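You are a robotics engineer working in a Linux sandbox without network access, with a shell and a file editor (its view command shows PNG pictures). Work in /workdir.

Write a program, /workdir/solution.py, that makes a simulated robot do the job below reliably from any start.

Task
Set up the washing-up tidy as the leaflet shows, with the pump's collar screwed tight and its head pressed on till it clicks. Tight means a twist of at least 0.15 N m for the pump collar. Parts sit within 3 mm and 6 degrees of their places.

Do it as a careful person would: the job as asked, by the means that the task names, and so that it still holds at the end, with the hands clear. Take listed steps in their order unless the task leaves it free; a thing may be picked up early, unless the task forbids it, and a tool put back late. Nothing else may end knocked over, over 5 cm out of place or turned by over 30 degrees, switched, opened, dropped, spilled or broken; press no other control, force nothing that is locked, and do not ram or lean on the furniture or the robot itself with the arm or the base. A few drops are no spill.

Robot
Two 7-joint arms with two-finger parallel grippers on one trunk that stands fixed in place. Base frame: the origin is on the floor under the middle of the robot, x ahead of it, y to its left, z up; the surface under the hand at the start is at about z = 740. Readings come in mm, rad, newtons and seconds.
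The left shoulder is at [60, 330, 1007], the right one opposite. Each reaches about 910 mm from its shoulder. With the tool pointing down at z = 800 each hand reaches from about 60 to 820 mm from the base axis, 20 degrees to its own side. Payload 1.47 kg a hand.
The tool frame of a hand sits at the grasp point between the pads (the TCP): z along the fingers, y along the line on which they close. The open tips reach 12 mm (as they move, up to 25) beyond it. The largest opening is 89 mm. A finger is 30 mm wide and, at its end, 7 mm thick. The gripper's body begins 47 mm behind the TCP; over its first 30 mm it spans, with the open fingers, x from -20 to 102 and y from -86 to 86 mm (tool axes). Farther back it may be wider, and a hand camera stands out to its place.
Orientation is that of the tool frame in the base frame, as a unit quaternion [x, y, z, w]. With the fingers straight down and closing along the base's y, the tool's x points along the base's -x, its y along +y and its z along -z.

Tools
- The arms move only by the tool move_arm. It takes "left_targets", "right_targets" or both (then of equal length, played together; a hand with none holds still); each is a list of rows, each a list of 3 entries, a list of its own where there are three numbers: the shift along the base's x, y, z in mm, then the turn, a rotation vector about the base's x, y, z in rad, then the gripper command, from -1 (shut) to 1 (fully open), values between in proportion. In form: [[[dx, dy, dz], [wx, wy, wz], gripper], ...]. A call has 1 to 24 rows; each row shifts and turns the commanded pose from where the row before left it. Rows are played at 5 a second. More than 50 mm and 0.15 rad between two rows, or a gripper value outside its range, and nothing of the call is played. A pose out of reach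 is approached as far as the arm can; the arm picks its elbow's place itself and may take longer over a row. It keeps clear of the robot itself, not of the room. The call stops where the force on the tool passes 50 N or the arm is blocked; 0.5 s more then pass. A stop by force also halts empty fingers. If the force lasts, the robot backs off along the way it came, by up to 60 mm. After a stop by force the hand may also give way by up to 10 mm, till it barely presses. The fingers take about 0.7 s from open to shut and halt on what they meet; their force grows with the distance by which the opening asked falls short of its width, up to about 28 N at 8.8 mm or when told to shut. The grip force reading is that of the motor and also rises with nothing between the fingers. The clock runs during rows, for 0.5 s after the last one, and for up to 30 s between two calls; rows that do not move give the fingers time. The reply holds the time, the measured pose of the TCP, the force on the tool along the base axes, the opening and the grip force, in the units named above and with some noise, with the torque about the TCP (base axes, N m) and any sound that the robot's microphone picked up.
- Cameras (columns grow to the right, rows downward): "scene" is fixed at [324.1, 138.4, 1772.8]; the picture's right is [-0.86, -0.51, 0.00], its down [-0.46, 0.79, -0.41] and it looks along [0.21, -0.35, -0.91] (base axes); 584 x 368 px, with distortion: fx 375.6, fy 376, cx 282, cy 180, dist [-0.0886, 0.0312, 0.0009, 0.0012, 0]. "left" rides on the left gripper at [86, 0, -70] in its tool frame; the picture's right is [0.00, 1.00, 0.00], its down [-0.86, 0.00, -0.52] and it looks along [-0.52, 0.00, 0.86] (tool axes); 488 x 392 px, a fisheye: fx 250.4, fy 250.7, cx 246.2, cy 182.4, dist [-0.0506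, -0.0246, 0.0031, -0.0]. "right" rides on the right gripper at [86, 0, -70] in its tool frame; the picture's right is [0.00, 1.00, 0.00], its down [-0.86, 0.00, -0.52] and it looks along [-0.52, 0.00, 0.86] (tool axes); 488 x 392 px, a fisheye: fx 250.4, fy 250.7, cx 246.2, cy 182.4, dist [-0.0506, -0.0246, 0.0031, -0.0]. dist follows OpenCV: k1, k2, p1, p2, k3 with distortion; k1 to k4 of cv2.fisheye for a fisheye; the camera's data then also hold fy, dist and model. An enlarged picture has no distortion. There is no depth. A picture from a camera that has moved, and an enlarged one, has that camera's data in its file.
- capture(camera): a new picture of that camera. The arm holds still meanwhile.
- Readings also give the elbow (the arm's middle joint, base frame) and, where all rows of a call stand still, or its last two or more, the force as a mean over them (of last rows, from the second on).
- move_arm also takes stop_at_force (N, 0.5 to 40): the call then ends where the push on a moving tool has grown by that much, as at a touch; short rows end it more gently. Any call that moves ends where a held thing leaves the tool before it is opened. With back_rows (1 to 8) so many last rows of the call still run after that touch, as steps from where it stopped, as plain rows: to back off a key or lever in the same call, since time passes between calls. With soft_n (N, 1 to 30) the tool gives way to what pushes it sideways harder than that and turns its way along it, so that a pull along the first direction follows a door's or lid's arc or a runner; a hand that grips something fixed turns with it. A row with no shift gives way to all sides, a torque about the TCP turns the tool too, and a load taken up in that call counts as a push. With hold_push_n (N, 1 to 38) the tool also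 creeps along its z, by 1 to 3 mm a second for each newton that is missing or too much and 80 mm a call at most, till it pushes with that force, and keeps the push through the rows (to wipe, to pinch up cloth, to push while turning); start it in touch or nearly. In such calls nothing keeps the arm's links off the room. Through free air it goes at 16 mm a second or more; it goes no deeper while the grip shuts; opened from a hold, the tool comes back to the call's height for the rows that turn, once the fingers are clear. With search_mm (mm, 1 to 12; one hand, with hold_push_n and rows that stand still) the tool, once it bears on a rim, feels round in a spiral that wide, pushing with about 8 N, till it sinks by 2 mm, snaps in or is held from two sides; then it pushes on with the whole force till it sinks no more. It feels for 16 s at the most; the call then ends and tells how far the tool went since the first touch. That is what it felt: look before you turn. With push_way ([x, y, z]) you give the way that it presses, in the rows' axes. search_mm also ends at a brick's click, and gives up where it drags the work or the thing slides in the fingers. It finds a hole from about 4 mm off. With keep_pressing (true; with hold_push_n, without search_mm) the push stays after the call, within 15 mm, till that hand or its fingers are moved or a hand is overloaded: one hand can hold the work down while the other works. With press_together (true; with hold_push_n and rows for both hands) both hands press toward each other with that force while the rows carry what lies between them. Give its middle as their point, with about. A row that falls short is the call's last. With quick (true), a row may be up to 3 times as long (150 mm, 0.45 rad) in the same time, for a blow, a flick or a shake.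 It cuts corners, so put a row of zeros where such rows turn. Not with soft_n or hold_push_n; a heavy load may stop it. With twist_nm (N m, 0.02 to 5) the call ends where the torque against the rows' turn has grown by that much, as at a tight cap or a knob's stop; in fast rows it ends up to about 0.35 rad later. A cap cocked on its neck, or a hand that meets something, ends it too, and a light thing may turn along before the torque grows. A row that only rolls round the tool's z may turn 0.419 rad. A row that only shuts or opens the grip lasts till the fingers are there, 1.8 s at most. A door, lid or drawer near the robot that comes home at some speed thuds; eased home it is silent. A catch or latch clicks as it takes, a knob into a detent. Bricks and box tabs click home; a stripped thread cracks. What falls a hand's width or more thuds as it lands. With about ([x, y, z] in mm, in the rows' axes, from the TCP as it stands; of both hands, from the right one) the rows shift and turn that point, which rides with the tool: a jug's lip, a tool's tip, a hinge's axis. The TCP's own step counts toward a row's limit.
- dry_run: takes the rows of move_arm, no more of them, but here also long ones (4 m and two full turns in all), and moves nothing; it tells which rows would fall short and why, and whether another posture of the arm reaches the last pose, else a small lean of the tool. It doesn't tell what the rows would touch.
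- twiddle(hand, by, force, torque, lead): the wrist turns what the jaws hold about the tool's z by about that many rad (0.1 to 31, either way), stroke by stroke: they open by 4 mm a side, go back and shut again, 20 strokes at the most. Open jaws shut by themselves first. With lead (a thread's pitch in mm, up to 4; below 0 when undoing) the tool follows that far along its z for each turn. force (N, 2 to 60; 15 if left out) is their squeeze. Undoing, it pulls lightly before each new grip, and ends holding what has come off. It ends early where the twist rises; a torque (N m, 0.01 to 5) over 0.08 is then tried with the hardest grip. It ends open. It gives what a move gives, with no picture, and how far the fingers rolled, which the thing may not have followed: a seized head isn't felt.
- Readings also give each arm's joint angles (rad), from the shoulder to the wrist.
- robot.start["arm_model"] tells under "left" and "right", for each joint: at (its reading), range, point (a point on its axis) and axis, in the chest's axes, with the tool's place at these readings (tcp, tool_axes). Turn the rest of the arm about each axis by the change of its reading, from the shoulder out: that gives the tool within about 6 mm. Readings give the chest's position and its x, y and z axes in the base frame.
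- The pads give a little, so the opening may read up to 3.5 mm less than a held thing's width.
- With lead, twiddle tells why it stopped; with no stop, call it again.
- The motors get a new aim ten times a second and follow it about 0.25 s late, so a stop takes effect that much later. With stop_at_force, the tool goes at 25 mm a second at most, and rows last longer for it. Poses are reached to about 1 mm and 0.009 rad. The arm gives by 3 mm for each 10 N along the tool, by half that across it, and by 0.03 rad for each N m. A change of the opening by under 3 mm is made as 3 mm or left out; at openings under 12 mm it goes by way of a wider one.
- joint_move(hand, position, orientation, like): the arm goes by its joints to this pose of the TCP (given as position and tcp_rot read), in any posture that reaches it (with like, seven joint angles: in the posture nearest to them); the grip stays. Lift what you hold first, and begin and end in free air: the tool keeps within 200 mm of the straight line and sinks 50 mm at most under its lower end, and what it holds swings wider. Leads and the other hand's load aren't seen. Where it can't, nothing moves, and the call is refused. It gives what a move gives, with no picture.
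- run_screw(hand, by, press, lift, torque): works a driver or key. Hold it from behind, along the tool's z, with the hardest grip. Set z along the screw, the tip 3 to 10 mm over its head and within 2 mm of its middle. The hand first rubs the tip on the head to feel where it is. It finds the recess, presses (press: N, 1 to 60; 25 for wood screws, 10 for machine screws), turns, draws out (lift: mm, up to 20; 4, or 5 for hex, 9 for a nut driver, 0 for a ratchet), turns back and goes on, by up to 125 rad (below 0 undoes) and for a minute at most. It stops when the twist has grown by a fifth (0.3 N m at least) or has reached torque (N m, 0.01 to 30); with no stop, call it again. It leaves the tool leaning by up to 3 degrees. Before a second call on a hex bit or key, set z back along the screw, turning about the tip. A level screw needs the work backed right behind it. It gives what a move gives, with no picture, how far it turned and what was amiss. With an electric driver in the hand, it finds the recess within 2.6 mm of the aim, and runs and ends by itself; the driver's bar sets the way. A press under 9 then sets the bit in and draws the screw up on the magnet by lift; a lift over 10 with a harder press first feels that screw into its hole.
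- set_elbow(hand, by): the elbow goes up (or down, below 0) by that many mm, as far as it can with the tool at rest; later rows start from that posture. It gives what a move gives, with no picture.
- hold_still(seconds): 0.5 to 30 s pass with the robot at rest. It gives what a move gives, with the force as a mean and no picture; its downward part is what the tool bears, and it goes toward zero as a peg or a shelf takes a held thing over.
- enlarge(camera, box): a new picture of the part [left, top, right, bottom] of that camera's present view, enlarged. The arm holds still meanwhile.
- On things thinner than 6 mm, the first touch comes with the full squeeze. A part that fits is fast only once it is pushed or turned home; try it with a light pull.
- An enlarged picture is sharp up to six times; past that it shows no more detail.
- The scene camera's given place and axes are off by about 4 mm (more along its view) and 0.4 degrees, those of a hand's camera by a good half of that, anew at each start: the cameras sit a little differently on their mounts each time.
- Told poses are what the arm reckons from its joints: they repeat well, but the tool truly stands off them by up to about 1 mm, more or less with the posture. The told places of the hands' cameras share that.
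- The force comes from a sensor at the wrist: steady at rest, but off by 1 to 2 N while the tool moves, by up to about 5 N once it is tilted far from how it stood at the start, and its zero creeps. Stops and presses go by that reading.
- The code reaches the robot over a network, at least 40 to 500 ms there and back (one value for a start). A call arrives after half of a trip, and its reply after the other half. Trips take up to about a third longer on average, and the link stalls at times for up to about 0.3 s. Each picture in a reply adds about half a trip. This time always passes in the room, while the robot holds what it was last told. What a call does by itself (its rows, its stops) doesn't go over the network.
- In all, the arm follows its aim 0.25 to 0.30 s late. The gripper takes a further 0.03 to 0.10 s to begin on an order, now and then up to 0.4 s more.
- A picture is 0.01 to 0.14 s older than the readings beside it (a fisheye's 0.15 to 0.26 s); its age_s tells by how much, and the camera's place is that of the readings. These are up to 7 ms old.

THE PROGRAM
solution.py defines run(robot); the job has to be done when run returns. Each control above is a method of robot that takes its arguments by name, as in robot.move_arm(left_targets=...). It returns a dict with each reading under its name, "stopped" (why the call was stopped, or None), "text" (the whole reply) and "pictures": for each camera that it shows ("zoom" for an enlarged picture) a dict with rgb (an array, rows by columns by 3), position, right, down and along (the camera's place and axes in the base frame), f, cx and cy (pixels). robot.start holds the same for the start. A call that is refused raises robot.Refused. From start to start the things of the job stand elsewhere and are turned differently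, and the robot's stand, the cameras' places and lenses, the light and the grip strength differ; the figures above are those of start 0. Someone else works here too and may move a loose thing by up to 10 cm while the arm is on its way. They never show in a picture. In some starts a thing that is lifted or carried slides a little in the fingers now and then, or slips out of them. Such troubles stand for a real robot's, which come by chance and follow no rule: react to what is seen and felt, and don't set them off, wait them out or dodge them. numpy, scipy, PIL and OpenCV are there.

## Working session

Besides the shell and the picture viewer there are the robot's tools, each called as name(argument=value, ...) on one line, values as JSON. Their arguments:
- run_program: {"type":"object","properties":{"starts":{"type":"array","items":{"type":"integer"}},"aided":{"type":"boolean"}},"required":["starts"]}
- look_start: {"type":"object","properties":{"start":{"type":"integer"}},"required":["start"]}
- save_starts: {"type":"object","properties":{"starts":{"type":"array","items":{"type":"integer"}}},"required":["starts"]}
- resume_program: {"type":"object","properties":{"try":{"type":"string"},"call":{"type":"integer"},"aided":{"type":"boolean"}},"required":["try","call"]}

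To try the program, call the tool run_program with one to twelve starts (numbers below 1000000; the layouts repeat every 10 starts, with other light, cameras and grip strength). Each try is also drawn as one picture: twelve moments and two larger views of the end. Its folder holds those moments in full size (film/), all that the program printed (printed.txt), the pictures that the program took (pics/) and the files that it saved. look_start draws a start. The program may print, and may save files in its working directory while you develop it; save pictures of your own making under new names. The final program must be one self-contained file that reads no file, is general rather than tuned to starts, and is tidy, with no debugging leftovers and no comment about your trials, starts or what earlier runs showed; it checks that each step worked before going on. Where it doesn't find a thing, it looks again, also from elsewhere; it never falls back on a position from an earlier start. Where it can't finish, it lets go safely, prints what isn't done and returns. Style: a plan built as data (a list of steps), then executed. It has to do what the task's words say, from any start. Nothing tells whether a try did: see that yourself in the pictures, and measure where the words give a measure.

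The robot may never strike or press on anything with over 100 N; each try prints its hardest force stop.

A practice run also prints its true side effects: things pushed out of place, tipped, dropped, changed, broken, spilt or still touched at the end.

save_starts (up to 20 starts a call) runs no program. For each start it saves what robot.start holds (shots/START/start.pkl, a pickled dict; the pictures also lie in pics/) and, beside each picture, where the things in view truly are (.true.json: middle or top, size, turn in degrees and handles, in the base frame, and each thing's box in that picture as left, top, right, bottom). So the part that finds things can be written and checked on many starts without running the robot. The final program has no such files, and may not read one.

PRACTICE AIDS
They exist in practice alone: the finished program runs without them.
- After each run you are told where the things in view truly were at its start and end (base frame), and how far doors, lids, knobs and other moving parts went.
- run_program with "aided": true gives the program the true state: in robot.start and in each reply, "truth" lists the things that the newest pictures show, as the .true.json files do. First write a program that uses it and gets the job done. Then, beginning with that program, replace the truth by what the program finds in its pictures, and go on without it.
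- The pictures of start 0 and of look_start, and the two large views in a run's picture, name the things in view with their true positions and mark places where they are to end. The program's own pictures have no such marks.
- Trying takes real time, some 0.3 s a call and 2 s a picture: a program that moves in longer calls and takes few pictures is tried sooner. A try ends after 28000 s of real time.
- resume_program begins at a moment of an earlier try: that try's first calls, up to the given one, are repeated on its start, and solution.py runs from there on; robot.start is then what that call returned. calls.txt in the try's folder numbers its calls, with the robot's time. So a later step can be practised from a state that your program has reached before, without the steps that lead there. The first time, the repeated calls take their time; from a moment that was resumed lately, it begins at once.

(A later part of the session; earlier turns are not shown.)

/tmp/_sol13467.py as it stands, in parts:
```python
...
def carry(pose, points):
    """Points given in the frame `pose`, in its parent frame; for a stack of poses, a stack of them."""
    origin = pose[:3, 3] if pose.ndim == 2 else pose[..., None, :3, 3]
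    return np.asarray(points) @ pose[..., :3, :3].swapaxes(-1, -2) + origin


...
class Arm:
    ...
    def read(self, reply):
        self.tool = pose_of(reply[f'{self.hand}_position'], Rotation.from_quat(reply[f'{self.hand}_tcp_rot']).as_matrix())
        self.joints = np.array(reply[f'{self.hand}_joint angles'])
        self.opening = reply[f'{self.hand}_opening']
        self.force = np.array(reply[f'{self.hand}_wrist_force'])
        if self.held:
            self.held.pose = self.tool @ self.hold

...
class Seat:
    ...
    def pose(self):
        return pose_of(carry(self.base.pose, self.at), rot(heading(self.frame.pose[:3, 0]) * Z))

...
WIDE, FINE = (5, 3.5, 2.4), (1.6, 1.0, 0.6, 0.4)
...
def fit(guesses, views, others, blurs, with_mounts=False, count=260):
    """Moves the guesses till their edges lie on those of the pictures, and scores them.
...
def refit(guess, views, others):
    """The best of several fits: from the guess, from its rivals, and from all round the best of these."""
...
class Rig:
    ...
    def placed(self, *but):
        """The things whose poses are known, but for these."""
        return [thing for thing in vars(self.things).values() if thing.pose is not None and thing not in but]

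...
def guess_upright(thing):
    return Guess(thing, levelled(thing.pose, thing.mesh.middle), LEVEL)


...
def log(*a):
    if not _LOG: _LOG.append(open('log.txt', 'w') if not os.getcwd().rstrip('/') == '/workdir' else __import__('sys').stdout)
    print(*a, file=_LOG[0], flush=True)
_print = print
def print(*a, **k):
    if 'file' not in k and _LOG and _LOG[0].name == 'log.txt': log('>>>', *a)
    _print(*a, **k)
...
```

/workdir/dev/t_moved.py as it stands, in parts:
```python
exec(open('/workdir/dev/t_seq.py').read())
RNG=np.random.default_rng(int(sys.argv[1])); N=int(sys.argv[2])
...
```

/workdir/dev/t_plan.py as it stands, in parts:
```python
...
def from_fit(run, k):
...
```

run_program(starts=[150,151,152,153,154,155,156,157,158,159])

```text
start 150: the program ran to its end; ended at 987 s after 458 calls; force stops 0; side effects: none; picture: runs/060_start150/film.png
truly, at the start (base frame, mm): sponge cradle middle [460.0, -304.0, 771.0], turned 124.0 degrees; brush dish middle [616.0, -305.0, 763.0], turned -90.0 degrees; palm brush middle [766.0, -261.0, 773.0], turned -93.0 degrees; square flask middle [546.0, 151.0, 810.0], turned -166.0 degrees; pump barrel middle [651.0, 95.0, 823.0], turned -90.0 degrees; cloth rail middle [704.0, -100.0, 823.0], turned -90.0 degrees; pump collar middle [803.0, -93.0, 749.0], turned -58.0 degrees; pump head middle [748.0, 75.0, 751.0], turned -24.0 degrees; tidy tray middle [561.0, -90.0, 762.0], turned -90.0 degrees; tidy parts board middle [586.0, -90.0, 767.0], turned -90.0 degrees
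truly, at the end (base frame, mm): sponge cradle middle [548.0, -90.0, 780.0], turned -90.0 degrees; brush dish middle [549.0, -172.0, 772.0], turned -42.0 degrees; palm brush middle [549.0, -172.0, 800.0], turned 71.0 degrees; square flask middle [561.0, -8.0, 819.0], turned -179.0 degrees; pump barrel middle [561.0, -8.0, 843.0], turned 151.0 degrees; cloth rail middle [598.0, -125.0, 828.0], turned 90.0 degrees; pump collar middle [561.0, -8.0, 876.0], turned 125.0 degrees; pump head middle [562.0, -26.0, 914.0], turned -90.0 degrees
stand the brush in its dish: the fingers missed the palm brush
The washing-up tidy is set up.

start 151: the program ran to its end; ended at 796 s after 438 calls; force stops 0; side effects: none; picture: runs/060_start151/film.png
truly, at the start (base frame, mm): sponge cradle middle [492.0, -235.0, 771.0], turned 97.0 degrees; brush dish middle [616.0, -205.0, 763.0], turned -90.0 degrees; palm brush middle [698.0, -176.0, 786.0], turned -84.0 degrees; square flask middle [585.0, 205.0, 810.0], turned -5.0 degrees; pump barrel middle [651.0, 195.0, 823.0], turned -90.0 degrees; cloth rail middle [704.0, 0.0, 823.0], turned -90.0 degrees; pump collar middle [742.0, 175.0, 749.0], turned 40.0 degrees; pump head middle [672.0, 29.0, 761.0], turned 88.0 degrees; tidy tray middle [561.0, 10.0, 762.0], turned -90.0 degrees; tidy parts board middle [586.0, 10.0, 767.0], turned -90.0 degrees
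truly, at the end (base frame, mm): sponge cradle middle [548.0, 10.0, 780.0], turned -90.0 degrees; brush dish middle [549.0, -72.0, 772.0], turned 77.0 degrees; palm brush middle [548.0, -71.0, 800.0], turned -63.0 degrees; square flask middle [561.0, 92.0, 819.0], turned -89.0 degrees; pump barrel middle [561.0, 93.0, 843.0], turned -164.0 degrees; cloth rail middle [598.0, -25.0, 828.0], turned -90.0 degrees; pump collar middle [561.0, 92.0, 876.0], turned -146.0 degrees; pump head middle [561.0, 75.0, 914.0], turned -90.0 degrees
The washing-up tidy is set up.

start 152: the program ran to its end; ended at 757 s after 426 calls; force stops 0; side effects: none; picture: runs/060_start152/film.png
truly, at the start (base frame, mm): sponge cradle middle [466.0, -341.0, 771.0], turned -111.0 degrees; brush dish middle [601.0, -260.0, 763.0], turned 168.0 degrees; palm brush middle [768.0, -261.0, 779.0], turned -13.0 degrees; square flask middle [561.0, 264.0, 766.0], turned -159.0 degrees; pump barrel middle [651.0, 95.0, 823.0], turned -90.0 degrees; cloth rail middle [704.0, -100.0, 823.0], turned -90.0 degrees; pump collar middle [688.0, -201.0, 759.0], turned 108.0 degrees; pump head middle [666.0, -62.0, 761.0], turned -90.0 degrees; tidy tray middle [561.0, -90.0, 762.0], turned -90.0 degrees; tidy parts board middle [586.0, -90.0, 767.0], turned -90.0 degrees
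truly, at the end (base frame, mm): sponge cradle middle [549.0, -90.0, 780.0], turned -90.0 degrees; brush dish middle [549.0, -172.0, 772.0], turned -162.0 degrees; palm brush middle [550.0, -172.0, 800.0], turned 122.0 degrees; square flask middle [562.0, -8.0, 819.0], turned 1.0 degrees; pump barrel middle [562.0, -8.0, 843.0], turned 150.0 degrees; cloth rail middle [598.0, -125.0, 828.0], turned 90.0 degrees; pump collar middle [562.0, -8.0, 876.0], turned 0.0 degrees; pump head middle [562.0, -26.0, 914.0], turned -91.0 degrees
The washing-up tidy is set up.

start 153: the program ran to its end; ended at 808 s after 448 calls; force stops 0; side effects: none; picture: runs/060_start153/film.png
truly, at the start (base frame, mm): sponge cradle middle [427.0, -84.0, 766.0], turned -132.0 degrees; brush dish middle [643.0, -241.0, 763.0], turned 75.0 degrees; palm brush middle [716.0, -176.0, 786.0], turned -117.0 degrees; square flask middle [541.0, 160.0, 810.0], turned -84.0 degrees; pump barrel middle [651.0, 145.0, 823.0], turned -90.0 degrees; cloth rail middle [704.0, -50.0, 823.0], turned -90.0 degrees; pump collar middle [709.0, 119.0, 759.0], turned 129.0 degrees; pump head middle [793.0, 23.0, 751.0], turned -173.0 degrees; tidy tray middle [561.0, -40.0, 762.0], turned -90.0 degrees; tidy parts board middle [586.0, -40.0, 767.0], turned -90.0 degrees
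truly, at the end (base frame, mm): sponge cradle middle [549.0, -39.0, 780.0], turned 90.0 degrees; brush dish middle [549.0, -121.0, 772.0], turned 7.0 degrees; palm brush middle [549.0, -121.0, 800.0], turned -110.0 degrees; square flask middle [561.0, 43.0, 819.0], turned -90.0 degrees; pump barrel middle [561.0, 43.0, 843.0], turned 62.0 degrees; cloth rail middle [598.0, -75.0, 828.0], turned 90.0 degrees; pump collar middle [561.0, 43.0, 876.0], turned -17.0 degrees; pump head middle [561.0, 25.0, 914.0], turned -90.0 degrees
screw the collar on tight: the pump collar slipped out of the fingers
press the pump head on till it clicks: the pump head is not where it was
The washing-up tidy is set up.

start 154: the program ran to its end; ended at 892 s after 412 calls; force stops 0; side effects: none; picture: runs/060_start154/film.png
truly, at the start (base frame, mm): sponge cradle middle [538.0, -250.0, 771.0], turned -18.0 degrees; brush dish middle [773.0, 35.0, 753.0], turned 82.0 degrees; palm brush middle [645.0, -180.0, 786.0], turned -32.0 degrees; square flask middle [575.0, 270.0, 810.0], turned -65.0 degrees; pump barrel middle [651.0, 195.0, 823.0], turned -90.0 degrees; cloth rail middle [704.0, 0.0, 823.0], turned -90.0 degrees; pump collar middle [736.0, 138.0, 754.0], turned -104.0 degrees; pump head middle [657.0, 104.0, 761.0], turned -4.0 degrees; tidy tray middle [561.0, 10.0, 762.0], turned -90.0 degrees; tidy parts board middle [586.0, 10.0, 767.0], turned -90.0 degrees
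truly, at the end (base frame, mm): sponge cradle middle [548.0, 10.0, 780.0], turned 90.0 degrees; brush dish middle [549.0, -72.0, 772.0], turned 108.0 degrees; palm brush middle [550.0, -72.0, 800.0], turned -23.0 degrees; square flask middle [562.0, 92.0, 819.0], turned -179.0 degrees; pump barrel middle [561.0, 92.0, 843.0], turned 165.0 degrees; cloth rail middle [598.0, -25.0, 828.0], turned -90.0 degrees; pump collar middle [562.0, 92.0, 876.0], turned 40.0 degrees; pump head middle [561.0, 75.0, 914.0], turned -90.0 degrees
The washing-up tidy is set up.

start 155: the program ran to its end; ended at 920 s after 414 calls; force stops 0; side effects: none; picture: runs/060_start155/film.png
truly, at the start (base frame, mm): sponge cradle middle [481.0, -45.0, 767.0], turned -85.0 degrees; brush dish middle [666.0, -305.0, 763.0], turned -90.0 degrees; palm brush middle [745.0, -281.0, 786.0], turned -127.0 degrees; square flask middle [638.0, 88.0, 810.0], turned 23.0 degrees; pump barrel middle [701.0, 95.0, 823.0], turned -90.0 degrees; cloth rail middle [754.0, -100.0, 823.0], turned -90.0 degrees; pump collar middle [711.0, -160.0, 759.0], turned -88.0 degrees; pump head middle [876.0, -21.0, 751.0], turned -7.0 degrees; tidy tray middle [611.0, -90.0, 762.0], turned -90.0 degrees; tidy parts board middle [636.0, -90.0, 767.0], turned -90.0 degrees
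truly, at the end (base frame, mm): sponge cradle middle [599.0, -90.0, 780.0], turned -90.0 degrees; brush dish middle [599.0, -172.0, 772.0], turned 142.0 degrees; palm brush middle [601.0, -174.0, 800.0], turned -156.0 degrees; square flask middle [611.0, -8.0, 819.0], turned 1.0 degrees; pump barrel middle [612.0, -8.0, 843.0], turned -75.0 degrees; cloth rail middle [648.0, -125.0, 828.0], turned -90.0 degrees; pump collar middle [611.0, -8.0, 876.0], turned 112.0 degrees; pump head middle [611.0, -26.0, 914.0], turned -90.0 degrees
stand the brush in its dish: the palm brush is not where it was
The washing-up tidy is set up.

start 156: the program ran to its end; ended at 845 s after 478 calls; force stops 0; side effects: none; picture: runs/060_start156/film.png
truly, at the start (base frame, mm): sponge cradle middle [479.0, -146.0, 771.0], turned -129.0 degrees; brush dish middle [616.0, -155.0, 763.0], turned -90.0 degrees; palm brush middle [689.0, -70.0, 786.0], turned -99.0 degrees; square flask middle [569.0, 290.0, 810.0], turned -85.0 degrees; pump barrel middle [651.0, 245.0, 823.0], turned -90.0 degrees; cloth rail middle [704.0, 50.0, 823.0], turned -90.0 degrees; pump collar middle [707.0, 265.0, 759.0], turned 93.0 degrees; pump head middle [789.0, 45.0, 751.0], turned 120.0 degrees; tidy tray middle [561.0, 60.0, 762.0], turned -90.0 degrees; tidy parts board middle [586.0, 60.0, 767.0], turned -90.0 degrees
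truly, at the end (base frame, mm): sponge cradle middle [548.0, 60.0, 780.0], turned 90.0 degrees; brush dish middle [549.0, -21.0, 772.0], turned 177.0 degrees; palm brush middle [549.0, -21.0, 800.0], turned -140.0 degrees; square flask middle [561.0, 142.0, 819.0], turned -179.0 degrees; pump barrel middle [561.0, 142.0, 843.0], turned -121.0 degrees; cloth rail middle [598.0, 25.0, 828.0], turned 90.0 degrees; pump collar middle [561.0, 142.0, 876.0], turned -3.0 degrees; pump head middle [561.0, 125.0, 914.0], turned -90.0 degrees
set the cloth rail upright: the cloth rail does not stay straight
The washing-up tidy is set up.

start 157: the program ran to its end; ended at 805 s after 431 calls; force stops 0; side effects: none; picture: runs/060_start157/film.png
truly, at the start (base frame, mm): sponge cradle middle [424.0, -158.0, 766.0], turned -159.0 degrees; brush dish middle [616.0, -255.0, 763.0], turned -90.0 degrees; palm brush middle [680.0, -238.0, 786.0], turned -85.0 degrees; square flask middle [625.0, 314.0, 766.0], turned 121.0 degrees; pump barrel middle [651.0, 145.0, 823.0], turned -90.0 degrees; cloth rail middle [704.0, -50.0, 823.0], turned -90.0 degrees; pump collar middle [789.0, 20.0, 749.0], turned -152.0 degrees; pump head middle [715.0, 156.0, 761.0], turned -70.0 degrees; tidy tray middle [561.0, -40.0, 762.0], turned -90.0 degrees; tidy parts board middle [586.0, -40.0, 767.0], turned -90.0 degrees
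truly, at the end (base frame, mm): sponge cradle middle [548.0, -40.0, 780.0], turned 90.0 degrees; brush dish middle [549.0, -122.0, 772.0], turned 128.0 degrees; palm brush middle [549.0, -122.0, 800.0], turned 170.0 degrees; square flask middle [561.0, 42.0, 819.0], turned 91.0 degrees; pump barrel middle [561.0, 42.0, 843.0], turned -164.0 degrees; cloth rail middle [598.0, -75.0, 828.0], turned 90.0 degrees; pump collar middle [561.0, 42.0, 876.0], turned 66.0 degrees; pump head middle [561.0, 24.0, 914.0], turned -90.0 degrees
stand the flask in the square pocket: the flask is not where it was
The washing-up tidy is set up.

start 158: the program ran to its end; ended at 825 s after 455 calls; force stops 0; side effects: none; picture: runs/060_start158/film.png
truly, at the start (base frame, mm): sponge cradle middle [489.0, -425.0, 766.0], turned -47.0 degrees; brush dish middle [718.0, -357.0, 763.0], turned 129.0 degrees; palm brush middle [765.0, -246.0, 778.0], turned -94.0 degrees; square flask middle [576.0, 22.0, 810.0], turned -85.0 degrees; pump barrel middle [651.0, 45.0, 823.0], turned -90.0 degrees; cloth rail middle [704.0, -150.0, 823.0], turned -90.0 degrees; pump collar middle [746.0, 65.0, 749.0], turned -171.0 degrees; pump head middle [663.0, -200.0, 761.0], turned 109.0 degrees; tidy tray middle [561.0, -140.0, 762.0], turned -90.0 degrees; tidy parts board middle [586.0, -140.0, 767.0], turned -90.0 degrees
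truly, at the end (base frame, mm): sponge cradle middle [549.0, -140.0, 780.0], turned -90.0 degrees; brush dish middle [548.0, -222.0, 772.0], turned 32.0 degrees; palm brush middle [548.0, -222.0, 800.0], turned -42.0 degrees; square flask middle [561.0, -58.0, 819.0], turned -89.0 degrees; pump barrel middle [562.0, -57.0, 843.0], turned 76.0 degrees; cloth rail middle [598.0, -175.0, 828.0], turned -90.0 degrees; pump collar middle [561.0, -58.0, 876.0], turned -72.0 degrees; pump head middle [562.0, -74.0, 914.0], turned -90.0 degrees; tidy tray middle [561.0, -140.0, 762.0], turned -90.0 degrees; red tape gun middle [390.0, 594.0, 769.0], turned 10.0 degrees
The washing-up tidy is set up.

start 159: the program ran to its end; ended at 795 s after 404 calls; force stops 0; side effects: none; picture: runs/060_start159/film.png
truly, at the start (base frame, mm): sponge cradle middle [444.0, 2.0, 770.0], turned -113.0 degrees; brush dish middle [616.0, -205.0, 763.0], turned -90.0 degrees; palm brush middle [671.0, -140.0, 786.0], turned -90.0 degrees; square flask middle [629.0, 371.0, 766.0], turned 75.0 degrees; pump barrel middle [651.0, 195.0, 823.0], turned -90.0 degrees; cloth rail middle [704.0, 0.0, 823.0], turned -90.0 degrees; pump collar middle [709.0, 212.0, 759.0], turned -3.0 degrees; pump head middle [666.0, 38.0, 761.0], turned -90.0 degrees; tidy tray middle [561.0, 10.0, 762.0], turned -90.0 degrees; tidy parts board middle [586.0, 10.0, 767.0], turned -90.0 degrees
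truly, at the end (base frame, mm): sponge cradle middle [549.0, 11.0, 780.0], turned 90.0 degrees; brush dish middle [549.0, -72.0, 772.0], turned -30.0 degrees; palm brush middle [549.0, -71.0, 800.0], turned -6.0 degrees; square flask middle [562.0, 93.0, 819.0], turned 90.0 degrees; pump barrel middle [562.0, 93.0, 843.0], turned -74.0 degrees; cloth rail middle [598.0, -25.0, 828.0], turned -90.0 degrees; pump collar middle [562.0, 93.0, 876.0], turned 151.0 degrees; pump head middle [562.0, 76.0, 914.0], turned -91.0 degrees
The washing-up tidy is set up.
```

```bash
cd /workdir; cat /tmp/moved.txt | cut -c1-400; grep -n "STEP 3" -A26 runs/060_start155/log.txt | cut -c1-175; grep "final" runs/060_start155/log.txt
```

```text
5 head [876. -22.] [('rake', [879, -81]), ('rake', [924, 2]), ('rake', [915, -87]), ('rake', [893, -88]), ('norail', [810, -96]), ('rake', [923, -104]), ('rake', [945, -27]), ('norail', [854, -79])]
done 5
0 collar [803. -93.] [('drag', [757, -61]), ('drag', [868, -99]), ('drag', [748, -107]), ('drag', [854, -79]), ('drag', [844, -128]), ('drag', [859, -73]), ('drag', [746, -62])]
done 0
1 head [672.  29.] [('drag', [761, 16]), ('STUCK', [742, 4]), ('drag', [744, 34]), ('drag', [628, 62]), ('drag', [751, 24]), ('drag', [627, 68])]
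done 1
2 collar [ 688. -201.] [('drag', [743, -164]), ('drag', [763, -136])]
2 head [666. -62.] [('drag', [746, -121]), ('drag', [760, -91]), ('norail', [742, -119]), ('drag', [741, -80]), ('drag', [680, -125]), ('drag', [627, -123]), ('drag', [746, -90]), ('drag', [628, -9]), ('drag', [744, -31]), ('drag', [741, -90])]
done 2
3 head [793.  23.] [('drag', [804, -31]), ('drag', [813, -47])]
done 3
4 dish [773.  35.] [('drag', [859, 53]), ('drag', [852, 31])]
4 collar [735. 136.] [('drag', [754, 50])]
done 4
6 head [789.  45.] [('drag', [852, 23]), ('drag', [734, -7]), ('drag', [745, 81]), ('rake', [886, 48])]
done 6
53:STEP 3 stand the brush in its dish call 154 t 327.2 cpu 74
54-  move palm brush right cost 1.3 w 42 flaw 0.0 seat | tilt 0 az 61 cam 110 -> tilt 0 az 0 cam 120 at [ 599. -172.  765.] up [0. 0. 1.]
55-   [26] BAD palm brush mid [ 738.7 -280.8  790.6] tilt 4.5 yaw -69.6 score 0.13 C 0.05 [0.15 0.1 ] share [1. 1.] moved 7.4 {t5 s0.13 C0.05 g-54 c0.59 | t90 s0.18 C0.17 g-20
56->>> stand the brush in its dish: the palm brush is not where it was
57-  seek palm brush [([705.0, -231.0, 787.0], 0.56)]
58-   [27] palm brush mid [ 704.4 -232.4  787.8] tilt 0.1 yaw -138.1 score 0.61 C 0.46 [0.64 0.6 ] share [1. 1.] moved -1.0 {t0 s0.61 C0.48 g232 c0.89 | t0 s0.60 C0.50 g231 c0
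59-  move palm brush right cost 1.3 w 42 flaw 0.0 seat | tilt 0 az -145 cam -10 -> tilt 0 az 0 cam 120 at [ 599. -172.  765.] up [0. 0. 1.]
60-   [28] palm brush mid [ 705.3 -230.   787.9] tilt 0.2 yaw -137.1 score 0.64 C 0.55 [0.62 0.67] share [0.9 1. ] moved 2.5 {t0 s0.61 C0.52 g220 c0.88 | t0 s0.62 C0.56 g225 c
61-   gripped 42.0 of 42.0 off [-0.5  0.2  0.5] force [-1.2  0.2  1.8]
62-   [29] palm brush mid [ 704.7 -229.9  812.8] tilt 0.8 yaw 166.8 score 0.48 C 0.46 [0.53 0.46] share [0.84 0.91] moved 0.3 
63-  move palm brush right cost 0.7 w 42 flaw 0.0 seat | tilt 0 az -95 cam -10 -> tilt 1 az -80 cam -45 at [ 599. -172.  765.] up [0. 0. 1.]
64-   [30] palm brush mid [ 599.1 -171.7  830.9] tilt 0.7 yaw 140.7 score 0.53 C 0.47 [0.51 0.57] share [0.77 0.91] moved 0.3 
65-   [31] brush dish mid [ 601.3 -173.5  771.3] tilt 0.1 yaw -60.9 score 0.54 C 0.34 [0.6  0.51] share [0.46 0.43] moved 3.7 
66-   miss [  2.   -1.4 -31.7   0.7   0.2  -0. ]
67-   bears at [ 0.5 -0.3  3.1  0.1 -0.2 -0. ] force [-0.4 -0.1 -0.1]
68-   [32] palm brush mid [ 601.3 -174.4  803.1] tilt 0.2 yaw 137.6 score 0.69 C 0.68 [0.67 0.74] share [0.81 0.85] moved 1.2 
69-   [33] brush dish mid [ 601.3 -173.7  772.1] tilt 0.0 yaw -58.8 score 0.62 C 0.40 [0.69 0.59] share [0.45 0.42] moved 0.8 
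70-   seated miss [ 0.2  0.8 -3.2 -0.  -0.2  0. ] True askew [0. 0. 0.]
71-STEP 4 stand the flask in the square pocket call 207 t 435.0 cpu 93
72-  move flask left cost 0.5 w 52 flaw 0.0 seat | tilt 0 az 31 cam 23 -> tilt 0 az 0 cam 90 at [612.  -8. 759.] up [0. 0. 1.]
73-   [34] flask mid [638.1  88.4 810.2] tilt 0.2 yaw 112.9 score 0.59 C 0.55 [0.68 0.52] share [1.   0.95] moved 1.1 {t0 s0.59 C0.53 g355 c0.80 | t0 s0.60 C0.54 g358 c0.88}
74-   gripped 51.9 of 52.0 off [0.3 0.9 1. ] force [-0.9 -1.3  2.4]
75-   [35] flask mid [638.7  90.1 835.2] tilt 0.6 yaw -158.1 score 0.54 C 0.42 [0.58 0.53] share [0.76 0.83] moved 1.7 
76-  move flask left cost 0.0 w 52 flaw 0.0 seat | tilt 0 az 165 cam 23 -> tilt 1 az 165 cam 1 at [612.  -8. 759.] up [0. 0. 1.]
77-   [36] flask mid [612.3  -8.7 844.6] tilt 0.8 yaw -179.2 score 0.63 C 0.54 [0.76 0.56] share [0.63 0.89] moved 1.4 
78-   [37] tray mid [611.3 -90.4 763. ] tilt 0.0 yaw -90.3 score 0.71 C 0.38 [0.77 0.74] share [0.18 0.35] moved 0.7 
79-   miss [  0.2   0.4 -24.6   0.   -0.8  -1.1]
   final sponge cradle [-1.   1.1  0.6  0.2  0.6  0.2] True False
   final brush dish [-1.5  0.8  0.8 -0.   0.1 -0. ] True False
   final palm brush [-1.3  1.3 -1.5 -0.  -0.3 -0. ] True False
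   final flask [-0.8 -0.4 -0.2 -0.1  0.1 -0.6] True False
   final pump head [-1.9 -1.   2.5 -0.4 -0.   0.3] True False
   final cloth rail [-1.2 -0.1  0.4  0.   0.1  0.2] True False
```

```bash
cd /workdir; grep -n "STEP 10" -A44 runs/060_start156/log.txt | grep -v "tray mid" | cut -c1-150; grep -n "STEP 3" -A14 runs/060_start150/log.txt | cut -c1-200
```

```text
148:STEP 10 set the cloth rail upright call 391 t 719.9 cpu 162
149-   [65] cloth rail mid [600.6  24.8 828.5] tilt 2.4 yaw 90.2 score 0.74 C 0.60 [0.72 0.79] share [0.91 0.97] moved 0.1 
151-   seated miss [ 0.   0.3 -0.2 -0.  -2.4 -0.2] True askew [-0.  -2.4  0. ]
152-   gripped 6.1 of 6.0 off [0.4 0.2 0.3] force [0.2 1.1 0.5]
153-   [67] cloth rail mid [601.   24.4 828.3] tilt 2.8 yaw 90.0 score 0.71 C 0.61 [0.71 0.72] share [0.91 0.88] moved 3.4 
155-   seated miss [-0.1  0.6 -0.3  0.  -2.8 -0.2] True askew [-0.  -2.9  0. ]
156-   [69] cloth rail mid [601.   24.4 828.5] tilt 2.9 yaw 90.0 score 0.72 C 0.61 [0.7  0.75] share [0.91 0.97] moved 0.2 
158-   seated miss [-0.1  0.5 -0.4 -0.  -2.9 -0.1] True askew [-0.  -2.9  0. ]
159-   gripped 6.1 of 6.0 off [-0.7 -0.  -0.1] force [0.  0.3 0.3]
160-   [71] cloth rail mid [594.5  25.  828.3] tilt 2.1 yaw 90.0 score 0.78 C 0.53 [0.68 0.9 ] share [0.92 0.96] moved 3.0 
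162-   seated miss [ 0.7 -0.2 -0.1 -0.1  2.1 -0. ] True askew [0.  2.4 0. ]
163-   [73] cloth rail mid [594.8  24.9 828.5] tilt 2.3 yaw 90.0 score 0.77 C 0.66 [0.73 0.83] share [0.91 0.93] moved 0.4 
165-   seated miss [ 0.1  0.  -0.1 -0.   2.3 -0. ] True askew [0.  2.4 0. ]
166-   gripped 5.7 of 6.0 off [ 0.4 -0.1 -0.5] force [ 0.2 -0.1  0.4]
167-   [75] cloth rail mid [594.6  24.6 828.6] tilt 3.0 yaw 90.0 score 0.73 C 0.69 [0.74 0.74] share [0.91 0.86] moved 3.0 
169-   seated miss [-0.5  0.5 -0.1  0.1  3.  -0. ] True askew [0.  2.8 0. ]
170-   [77] cloth rail mid [594.4  24.7 828.5] tilt 2.8 yaw 90.0 score 0.74 C 0.65 [0.72 0.78] share [0.91 0.95] moved 0.3 
172-   seated miss [-0.1  0.3 -0.  -0.   2.8 -0. ] True askew [0.  2.8 0. ]
173-   gripped 6.1 of 6.0 off [0.1 0.9 1.3] force [0.3 0.3 0.2]
174-   [79] cloth rail mid [594.9  24.7 828.5] tilt 2.6 yaw 90.0 score 0.70 C 0.53 [0.67 0.76] share [0.91 0.95] moved 2.9 
176-   seated miss [-0.4  0.5 -0.1  0.1  2.6 -0.1] True askew [0.  2.5 0. ]
177->>> set the cloth rail upright: the cloth rail does not stay straight
178-   [81] cloth rail mid [594.7  24.7 828.5] tilt 2.6 yaw 89.9 score 0.73 C 0.66 [0.68 0.8 ] share [0.91 0.95] moved 0.2 
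180-   seated miss [-0.1  0.5  0.1  0.1  2.6  0. ] True askew [0.  2.5 0. ]
181-   gripped 6.1 of 6.0 off [ 0.2 -1.4 -0.2] force [0.2 0.1 0.3]
182-   [83] cloth rail mid [597.9  25.1 828.6] tilt 0.2 yaw 89.8 score 0.74 C 0.61 [0.68 0.82] share [0.91 0.95] moved 0.4 
184-   seated miss [-0.1  0.1  0.1  0.2 -0.   0.1] True askew [0. 0. 0.]
185-STEP 11 check that all still sits call 470 t 829.0 cpu 187
186-   [85] cloth rail mid [598.3  24.4 828. ] tilt 0.0 yaw 89.3 score 0.57 C 0.50 [0.59 0.57] share [0.81 0.62] moved 1.0 
187-   [86] pump head mid [561.2 125.4 913.9] tilt 0.8 yaw -90.0 score 0.80 C 0.73 [0.83 0.8 ] share [1. 1.] moved 1.5 
188-   [87] flask mid [561.5 142.4 819.9] tilt 0.6 yaw -177.9 score 0.53 C 0.38 [0.56 0.53] share [0.44 0.49] moved 2.4 
189-   [88] palm brush mid [548.4 -21.8 800. ] tilt 0.2 yaw 74.1 score 0.52 C 0.49 [0.52 0.54] share [0.75 0.72] moved 2.0 
190-   [89] brush dish mid [547.8 -22.4 770.4] tilt 0.2 yaw 116.7 score 0.68 C 0.38 [0.67 0.73] share [0.45 0.42] moved 2.9 
191-   [90] sponge cradle mid [547.1  57.6 778.9] tilt 0.2 yaw 89.8 score 0.55 C 0.17 [0.57 0.56] share [0.73 0.81] moved 3.0 
56:STEP 3 stand the brush in its dish call 161 t 323.4 cpu 77
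57-  move palm brush right cost 11.0 w 34 flaw 1.0 seat | tilt 25 az -23 cam 2 -> tilt 90 az 105 cam 105 at [ 549. -173.  764.] up [0. 0. 1.]
58-   [27] palm brush mid [ 766.4 -260.6  774.6] tilt 66.9 yaw 2.3 score 0.61 C 0.58 [0.56 0.68] share [0.97 1.  ] moved 1.5 {t67 s0.60 C0.52 g227 c0.85 | t67 s0.61 C0.55 g229 c0.88 | t10 s0.19 C0.19 
59-   gripped 0.0 of 34.0 off [0.3 0.9 1.9] force [0.2 0.6 2.2]
60->>> stand the brush in its dish: the fingers missed the palm brush
61-  seek palm brush [([756.0, -273.0, 763.0], 0.4), ([754.0, -274.0, 766.0], 0.37), ([737.0, -269.0, 779.0], 0.27)]
62-   [28] palm brush mid [ 756.6 -272.3  761.2] tilt 89.9 yaw -89.0 score 0.62 C 0.59 [0.63 0.64] share [0.92 1.  ] moved -1.0 {t90 s0.61 C0.54 g258 c0.94 | t90 s0.62 C0.56 g265 c0.94}
63-  move palm brush right cost 13.0 w 42 flaw 0.0 set down | tilt 23 az 12 cam -1 -> tilt 22 az -90 cam -90 at [ 676. -264.  774.] up [-0. -1.  0.]
64-   [29] palm brush mid [ 757.  -272.1  760.9] tilt 89.9 yaw 4.0 score 0.61 C 0.36 [0.62 0.62] share [1. 1.] moved 0.5 {t90 s0.59 C0.36 g224 c0.94 | t90 s0.59 C0.36 g224 c0.89 | t90 s0.59 C0.36 g224
65-   gripped 41.6 of 42.0 off [ 0.6 -0.   0. ] force [-0.8  0.2 -0.4]
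66-   [30] palm brush mid [ 757.9 -272.5  787.6] tilt 89.7 yaw -90.6 score 0.57 C 0.45 [0.62 0.57] share [0.47 0.88] moved 2.0 
67-  move palm brush right cost 11.9 w 42 flaw 0.0 set down | tilt 23 az 12 cam -1 -> tilt 23 az -91 cam -91 at [ 676. -264.  774.] up [-0. -1.  0.]
68-   bears at [ 0.4  0.3 -1.6 -0.3 -0.3 -0.4] force [-0.7  0.1  0. ]
69-  move palm brush right cost 4.6 w 34 flaw 1.0 seat | tilt 45 az 89 cam 90 -> tilt 45 az 150 cam -30 at [ 549. -173.  764.] up [0. 0. 1.]
70-   [31] palm brush mid [ 674.6 -300.6  772.2] tilt 89.1 yaw -172.1 score 0.60 C 0.53 [0.59 0.63] share [1. 1.] moved 1.8 {t89 s0.60 C0.53 g264 c0.93 | t89 s0.61 C0.51 g268 c0.95 | t89 s0.60 C0.50 g
```

```bash
cd /workdir; python3 - <<'EOF'
from PIL import Image
ims=[Image.open('/workdir/runs/060_start155/fits/%03d.jpg'%k) for k in (31,33)]
im=Image.new('RGB',(976,976))
for i,a in enumerate(ims): im.paste(a,(0,i*488))
im=im.resize((1200,1200),Image.LANCZOS); im.save('/tmp/f.png')
EOF
python3 - <<'EOF'
import glob,re,numpy as np
T={0:(561,-90),1:(561,10),2:(561,-90),3:(561,-40),4:(561,10),5:(611,-90),6:(561,60),7:(561,-40),8:(561,-140),9:(561,10)}
A,B,C=[],[],[]
for f in sorted(glob.glob('/workdir/runs/0[3-6]*_start1*/log.txt')):
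    n=int(f.split('start')[1].split('/')[0]); t=open(f).read()
    if 'STEP 4' not in t or 'STEP 1' not in t or n==146: continue
    x,y=T[n%10]
    s2=t[t.index('STEP 1 '):t.index('STEP 3')]; s3=t[t.index('STEP 3'):t.index('STEP 4')]
    g=lambda s,name:[np.array(m.split(),float) for m in re.findall(r'\] %s mid \[([^\]]*)\]'%name,s)]
    for p in g(t[t.index('STEP 2'):t.index('STEP 3')],'tray'): A.append([*(p-(x,y,762)),n])
    for p in g(s3,'brush dish'): B.append([*(p-(x-12.3,y-81.8,772)),n])
for name,E in (('tray at dish step',A),('dish at brush step',B)):
    E=np.array(E); r=np.hypot(E[:,0],E[:,1]); print(name,len(E),'mean',E[:,:3].mean(0).round(2),'sd',E[:,:3].std(0).round(2),'r pct',np.percentile(r,[50,80,90,97,100]).round(1)); print(E[np.argsort(-r)[:8]].round(1).tolist())
EOF
```

```text
Traceback (most recent call last):
  File "<stdin>", line 8, in <module>
ValueError: substring not found
```

View /tmp/f.png

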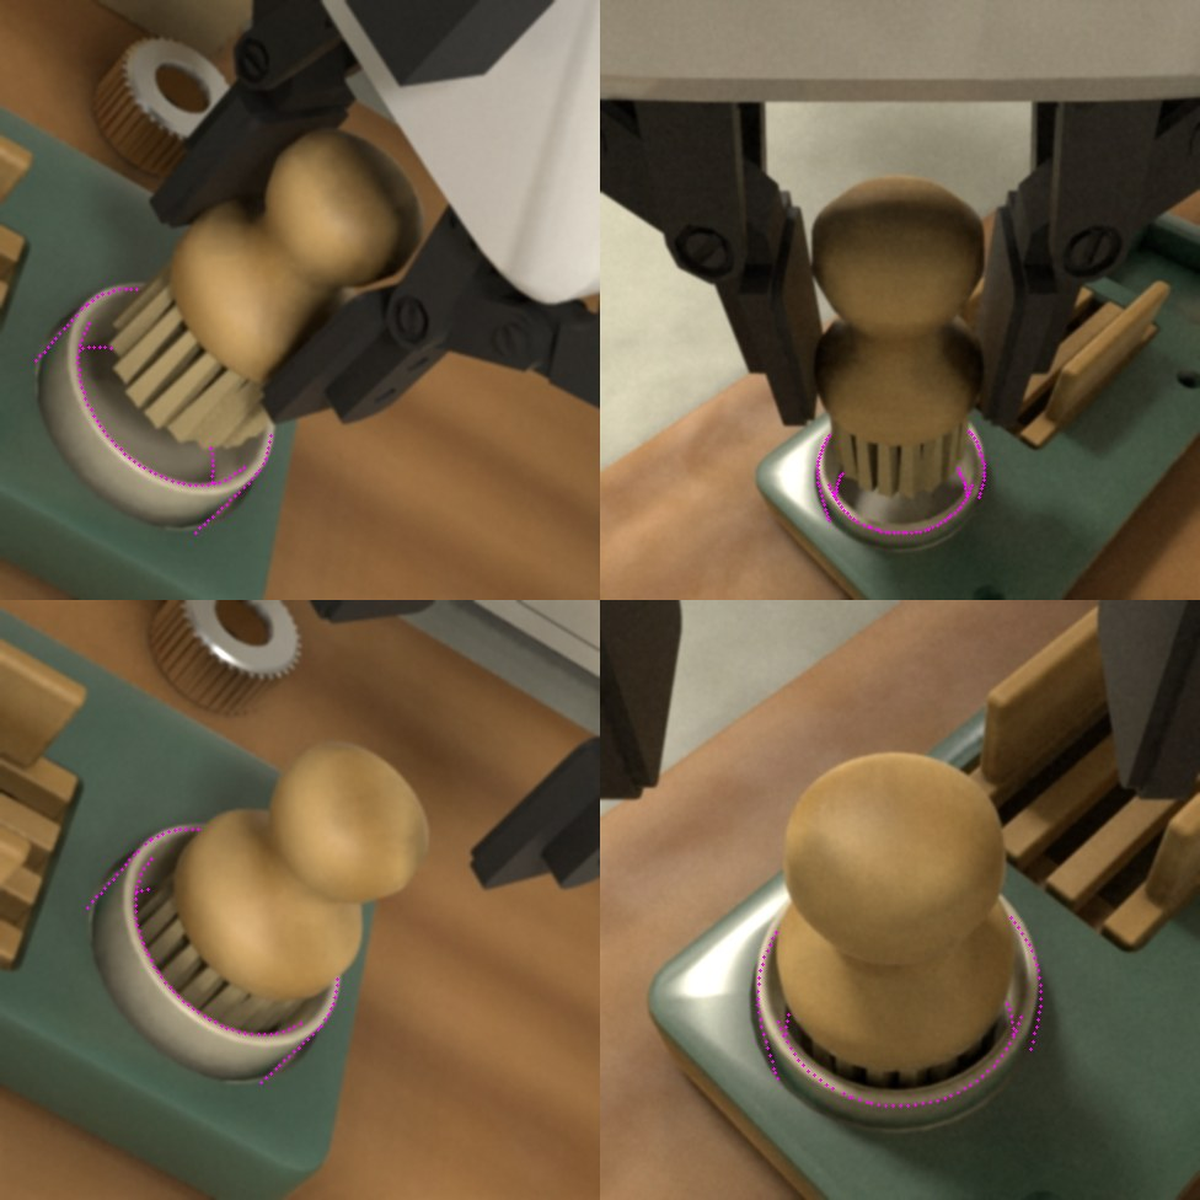

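```bash
cd /workdir; export OMP_NUM_THREADS=1 OPENBLAS_NUM_THREADS=1; cat > dev/t_brush.py <<'EOF'
exec(open('/workdir/dev/t_seq.py').read())
T={0:(561,-90),1:(561,10),2:(561,-90),3:(561,-40),4:(561,10),5:(611,-90),6:(561,60),7:(561,-40),8:(561,-140),9:(561,10)}
def show(*a): pass
A,B,S,J=[],[],[],[]
for f in sorted(glob.glob('/workdir/runs/0[3-6]*_start1*/log.txt')):
    n=int(f.split('start')[1].split('/')[0]); t=open(f).read(); run_=f.split('/')[-2]
    if 'STEP 4' not in t or 'STEP 3' not in t or 'STEP 0' not in t or n==146: continue
    x,y=T[n%10]; s3=t[t.index('STEP 3'):t.index('STEP 4')]
    for k in re.findall(r'\[(\d+)\] brush dish mid',s3)[:2]:
        try: rig,thing,pose,views=from_fit(run_,int(k))
        except Exception as e: continue
        th=rig.things; true=np.array((x-12.6,y-81.9))
        B.append([*(pose[:2,3]-true),n])
        th.dish.pose=rig.seats.dish.pose
        others=[(o.mesh,o.pose) for o in rig.placed(th.tray)]
        g=refit(guess_upright(th.tray),views,others); g,=fit([g],views,others,FINE[1:])
        A.append([*(carry(g.pose,rig.seats.dish.at)[:2]-true),n]); S.append(g.score)
for name,E in (('by tray',A),('by dish',B)):
    E=np.array(E); r=np.hypot(E[:,0],E[:,1]); _print(name,len(E),'mean',E[:,:2].mean(0).round(2),'sd',E[:,:2].std(0).round(2),'r pct',np.percentile(r,[50,80,90,97,100]).round(1)); _print(E[np.argsort(-r)[:8]].round(1).tolist())
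_print('tray scores',np.percentile(S,[0,3,10,50]).round(2))
EOF
python3 dev/t_brush.py; cat /tmp/moved.txt | tail -8 | cut -c1-300
```

```text
by tray 102 mean [-0.12  0.25] sd [0.72 0.81] r pct [0.9 1.4 1.7 2.2 2.8]
[[-1.7, -2.2, 140.0], [-1.7, -2.0, 140.0], [1.7, -1.5, 117.0], [-1.6, 1.5, 107.0], [1.5, -1.4, 117.0], [0.8, 1.9, 126.0], [-0.2, 1.8, 108.0], [-0.6, 1.6, 112.0]]
by dish 102 mean [0.16 0.52] sd [0.79 0.95] r pct [1.1 1.6 1.9 2.6 3.4]
[[2.9, -1.8, 155.0], [2.9, -1.6, 155.0], [1.2, 2.7, 119.0], [-1.4, -2.2, 140.0], [-1.4, -2.2, 140.0], [1.4, 1.8, 106.0], [-0.3, -2.2, 110.0], [1.1, 1.8, 106.0]]
tray scores [0.51 0.6  0.66 0.72]
done 3
4 dish [773.  35.] [('drag', [859, 53]), ('drag', [852, 31])]
4 collar [735. 136.] [('drag', [754, 50])]
done 4
6 head [789.  45.] [('drag', [852, 23]), ('drag', [734, -7]), ('drag', [745, 81]), ('rake', [886, 48])]
done 6
7 collar [789.  20.] [('norail', [769, -53]), ('STUCK', [774, -75]), ('STUCK', [775, -76]), ('drag', [747, -18])]
done 7
```

```bash
cd /workdir && ls && wc -l src/*.py && grep -n "brush" src/*.py
```

```text
__pycache__
dev
old
pics
runs
shots
solution.py
src
start0
   196 src/a_geometry.py
   149 src/b_body.py
   274 src/c_things.py
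   283 src/d_vision.py
   231 src/e_search.py
   334 src/f_room.py
   184 src/g_rig.py
   240 src/h_sight.py
   439 src/j_job.py
  2330 total
src/c_things.py:172:    brush = [(20.1, 0), (19.6, 26.5), (20.7, 26.5), (21.1, 30), (20.8, 35), (17.3, 39.7), (11, 41.7), (10.6, 49),
src/c_things.py:186:        dish=Thing('brush dish', [lathe(dish, 12)], (0.8, 0.75, 0.68), ROUND, (UPRIGHT, ON_END, UPSIDE_DOWN),
src/c_things.py:189:        brush=Thing('palm brush', [lathe(brush)], (0.94, 0.79, 0.56), ROUND, (UPRIGHT, ON_END),
src/c_things.py:266:        brush=Seat(things.brush, things.dish, (0, 0, 5), tray, depth=21, leeway=2.4),
src/h_sight.py:179:    tall, low = [things.barrel, things.rail, things.flask, things.cradle, things.brush], [things.dish, things.head, things.collar]
src/j_job.py:401:            Step('set the brush dish into the round pocket', fit_part, (seats.dish,)),
src/j_job.py:402:            Step('stand the brush in its dish', fit_part, (seats.brush,)),
src/j_job.py:410:            Step('check that all still sits', look_all_over, (seats.cradle, seats.dish, seats.brush, seats.flask, seats.head, seats.rail)),
```

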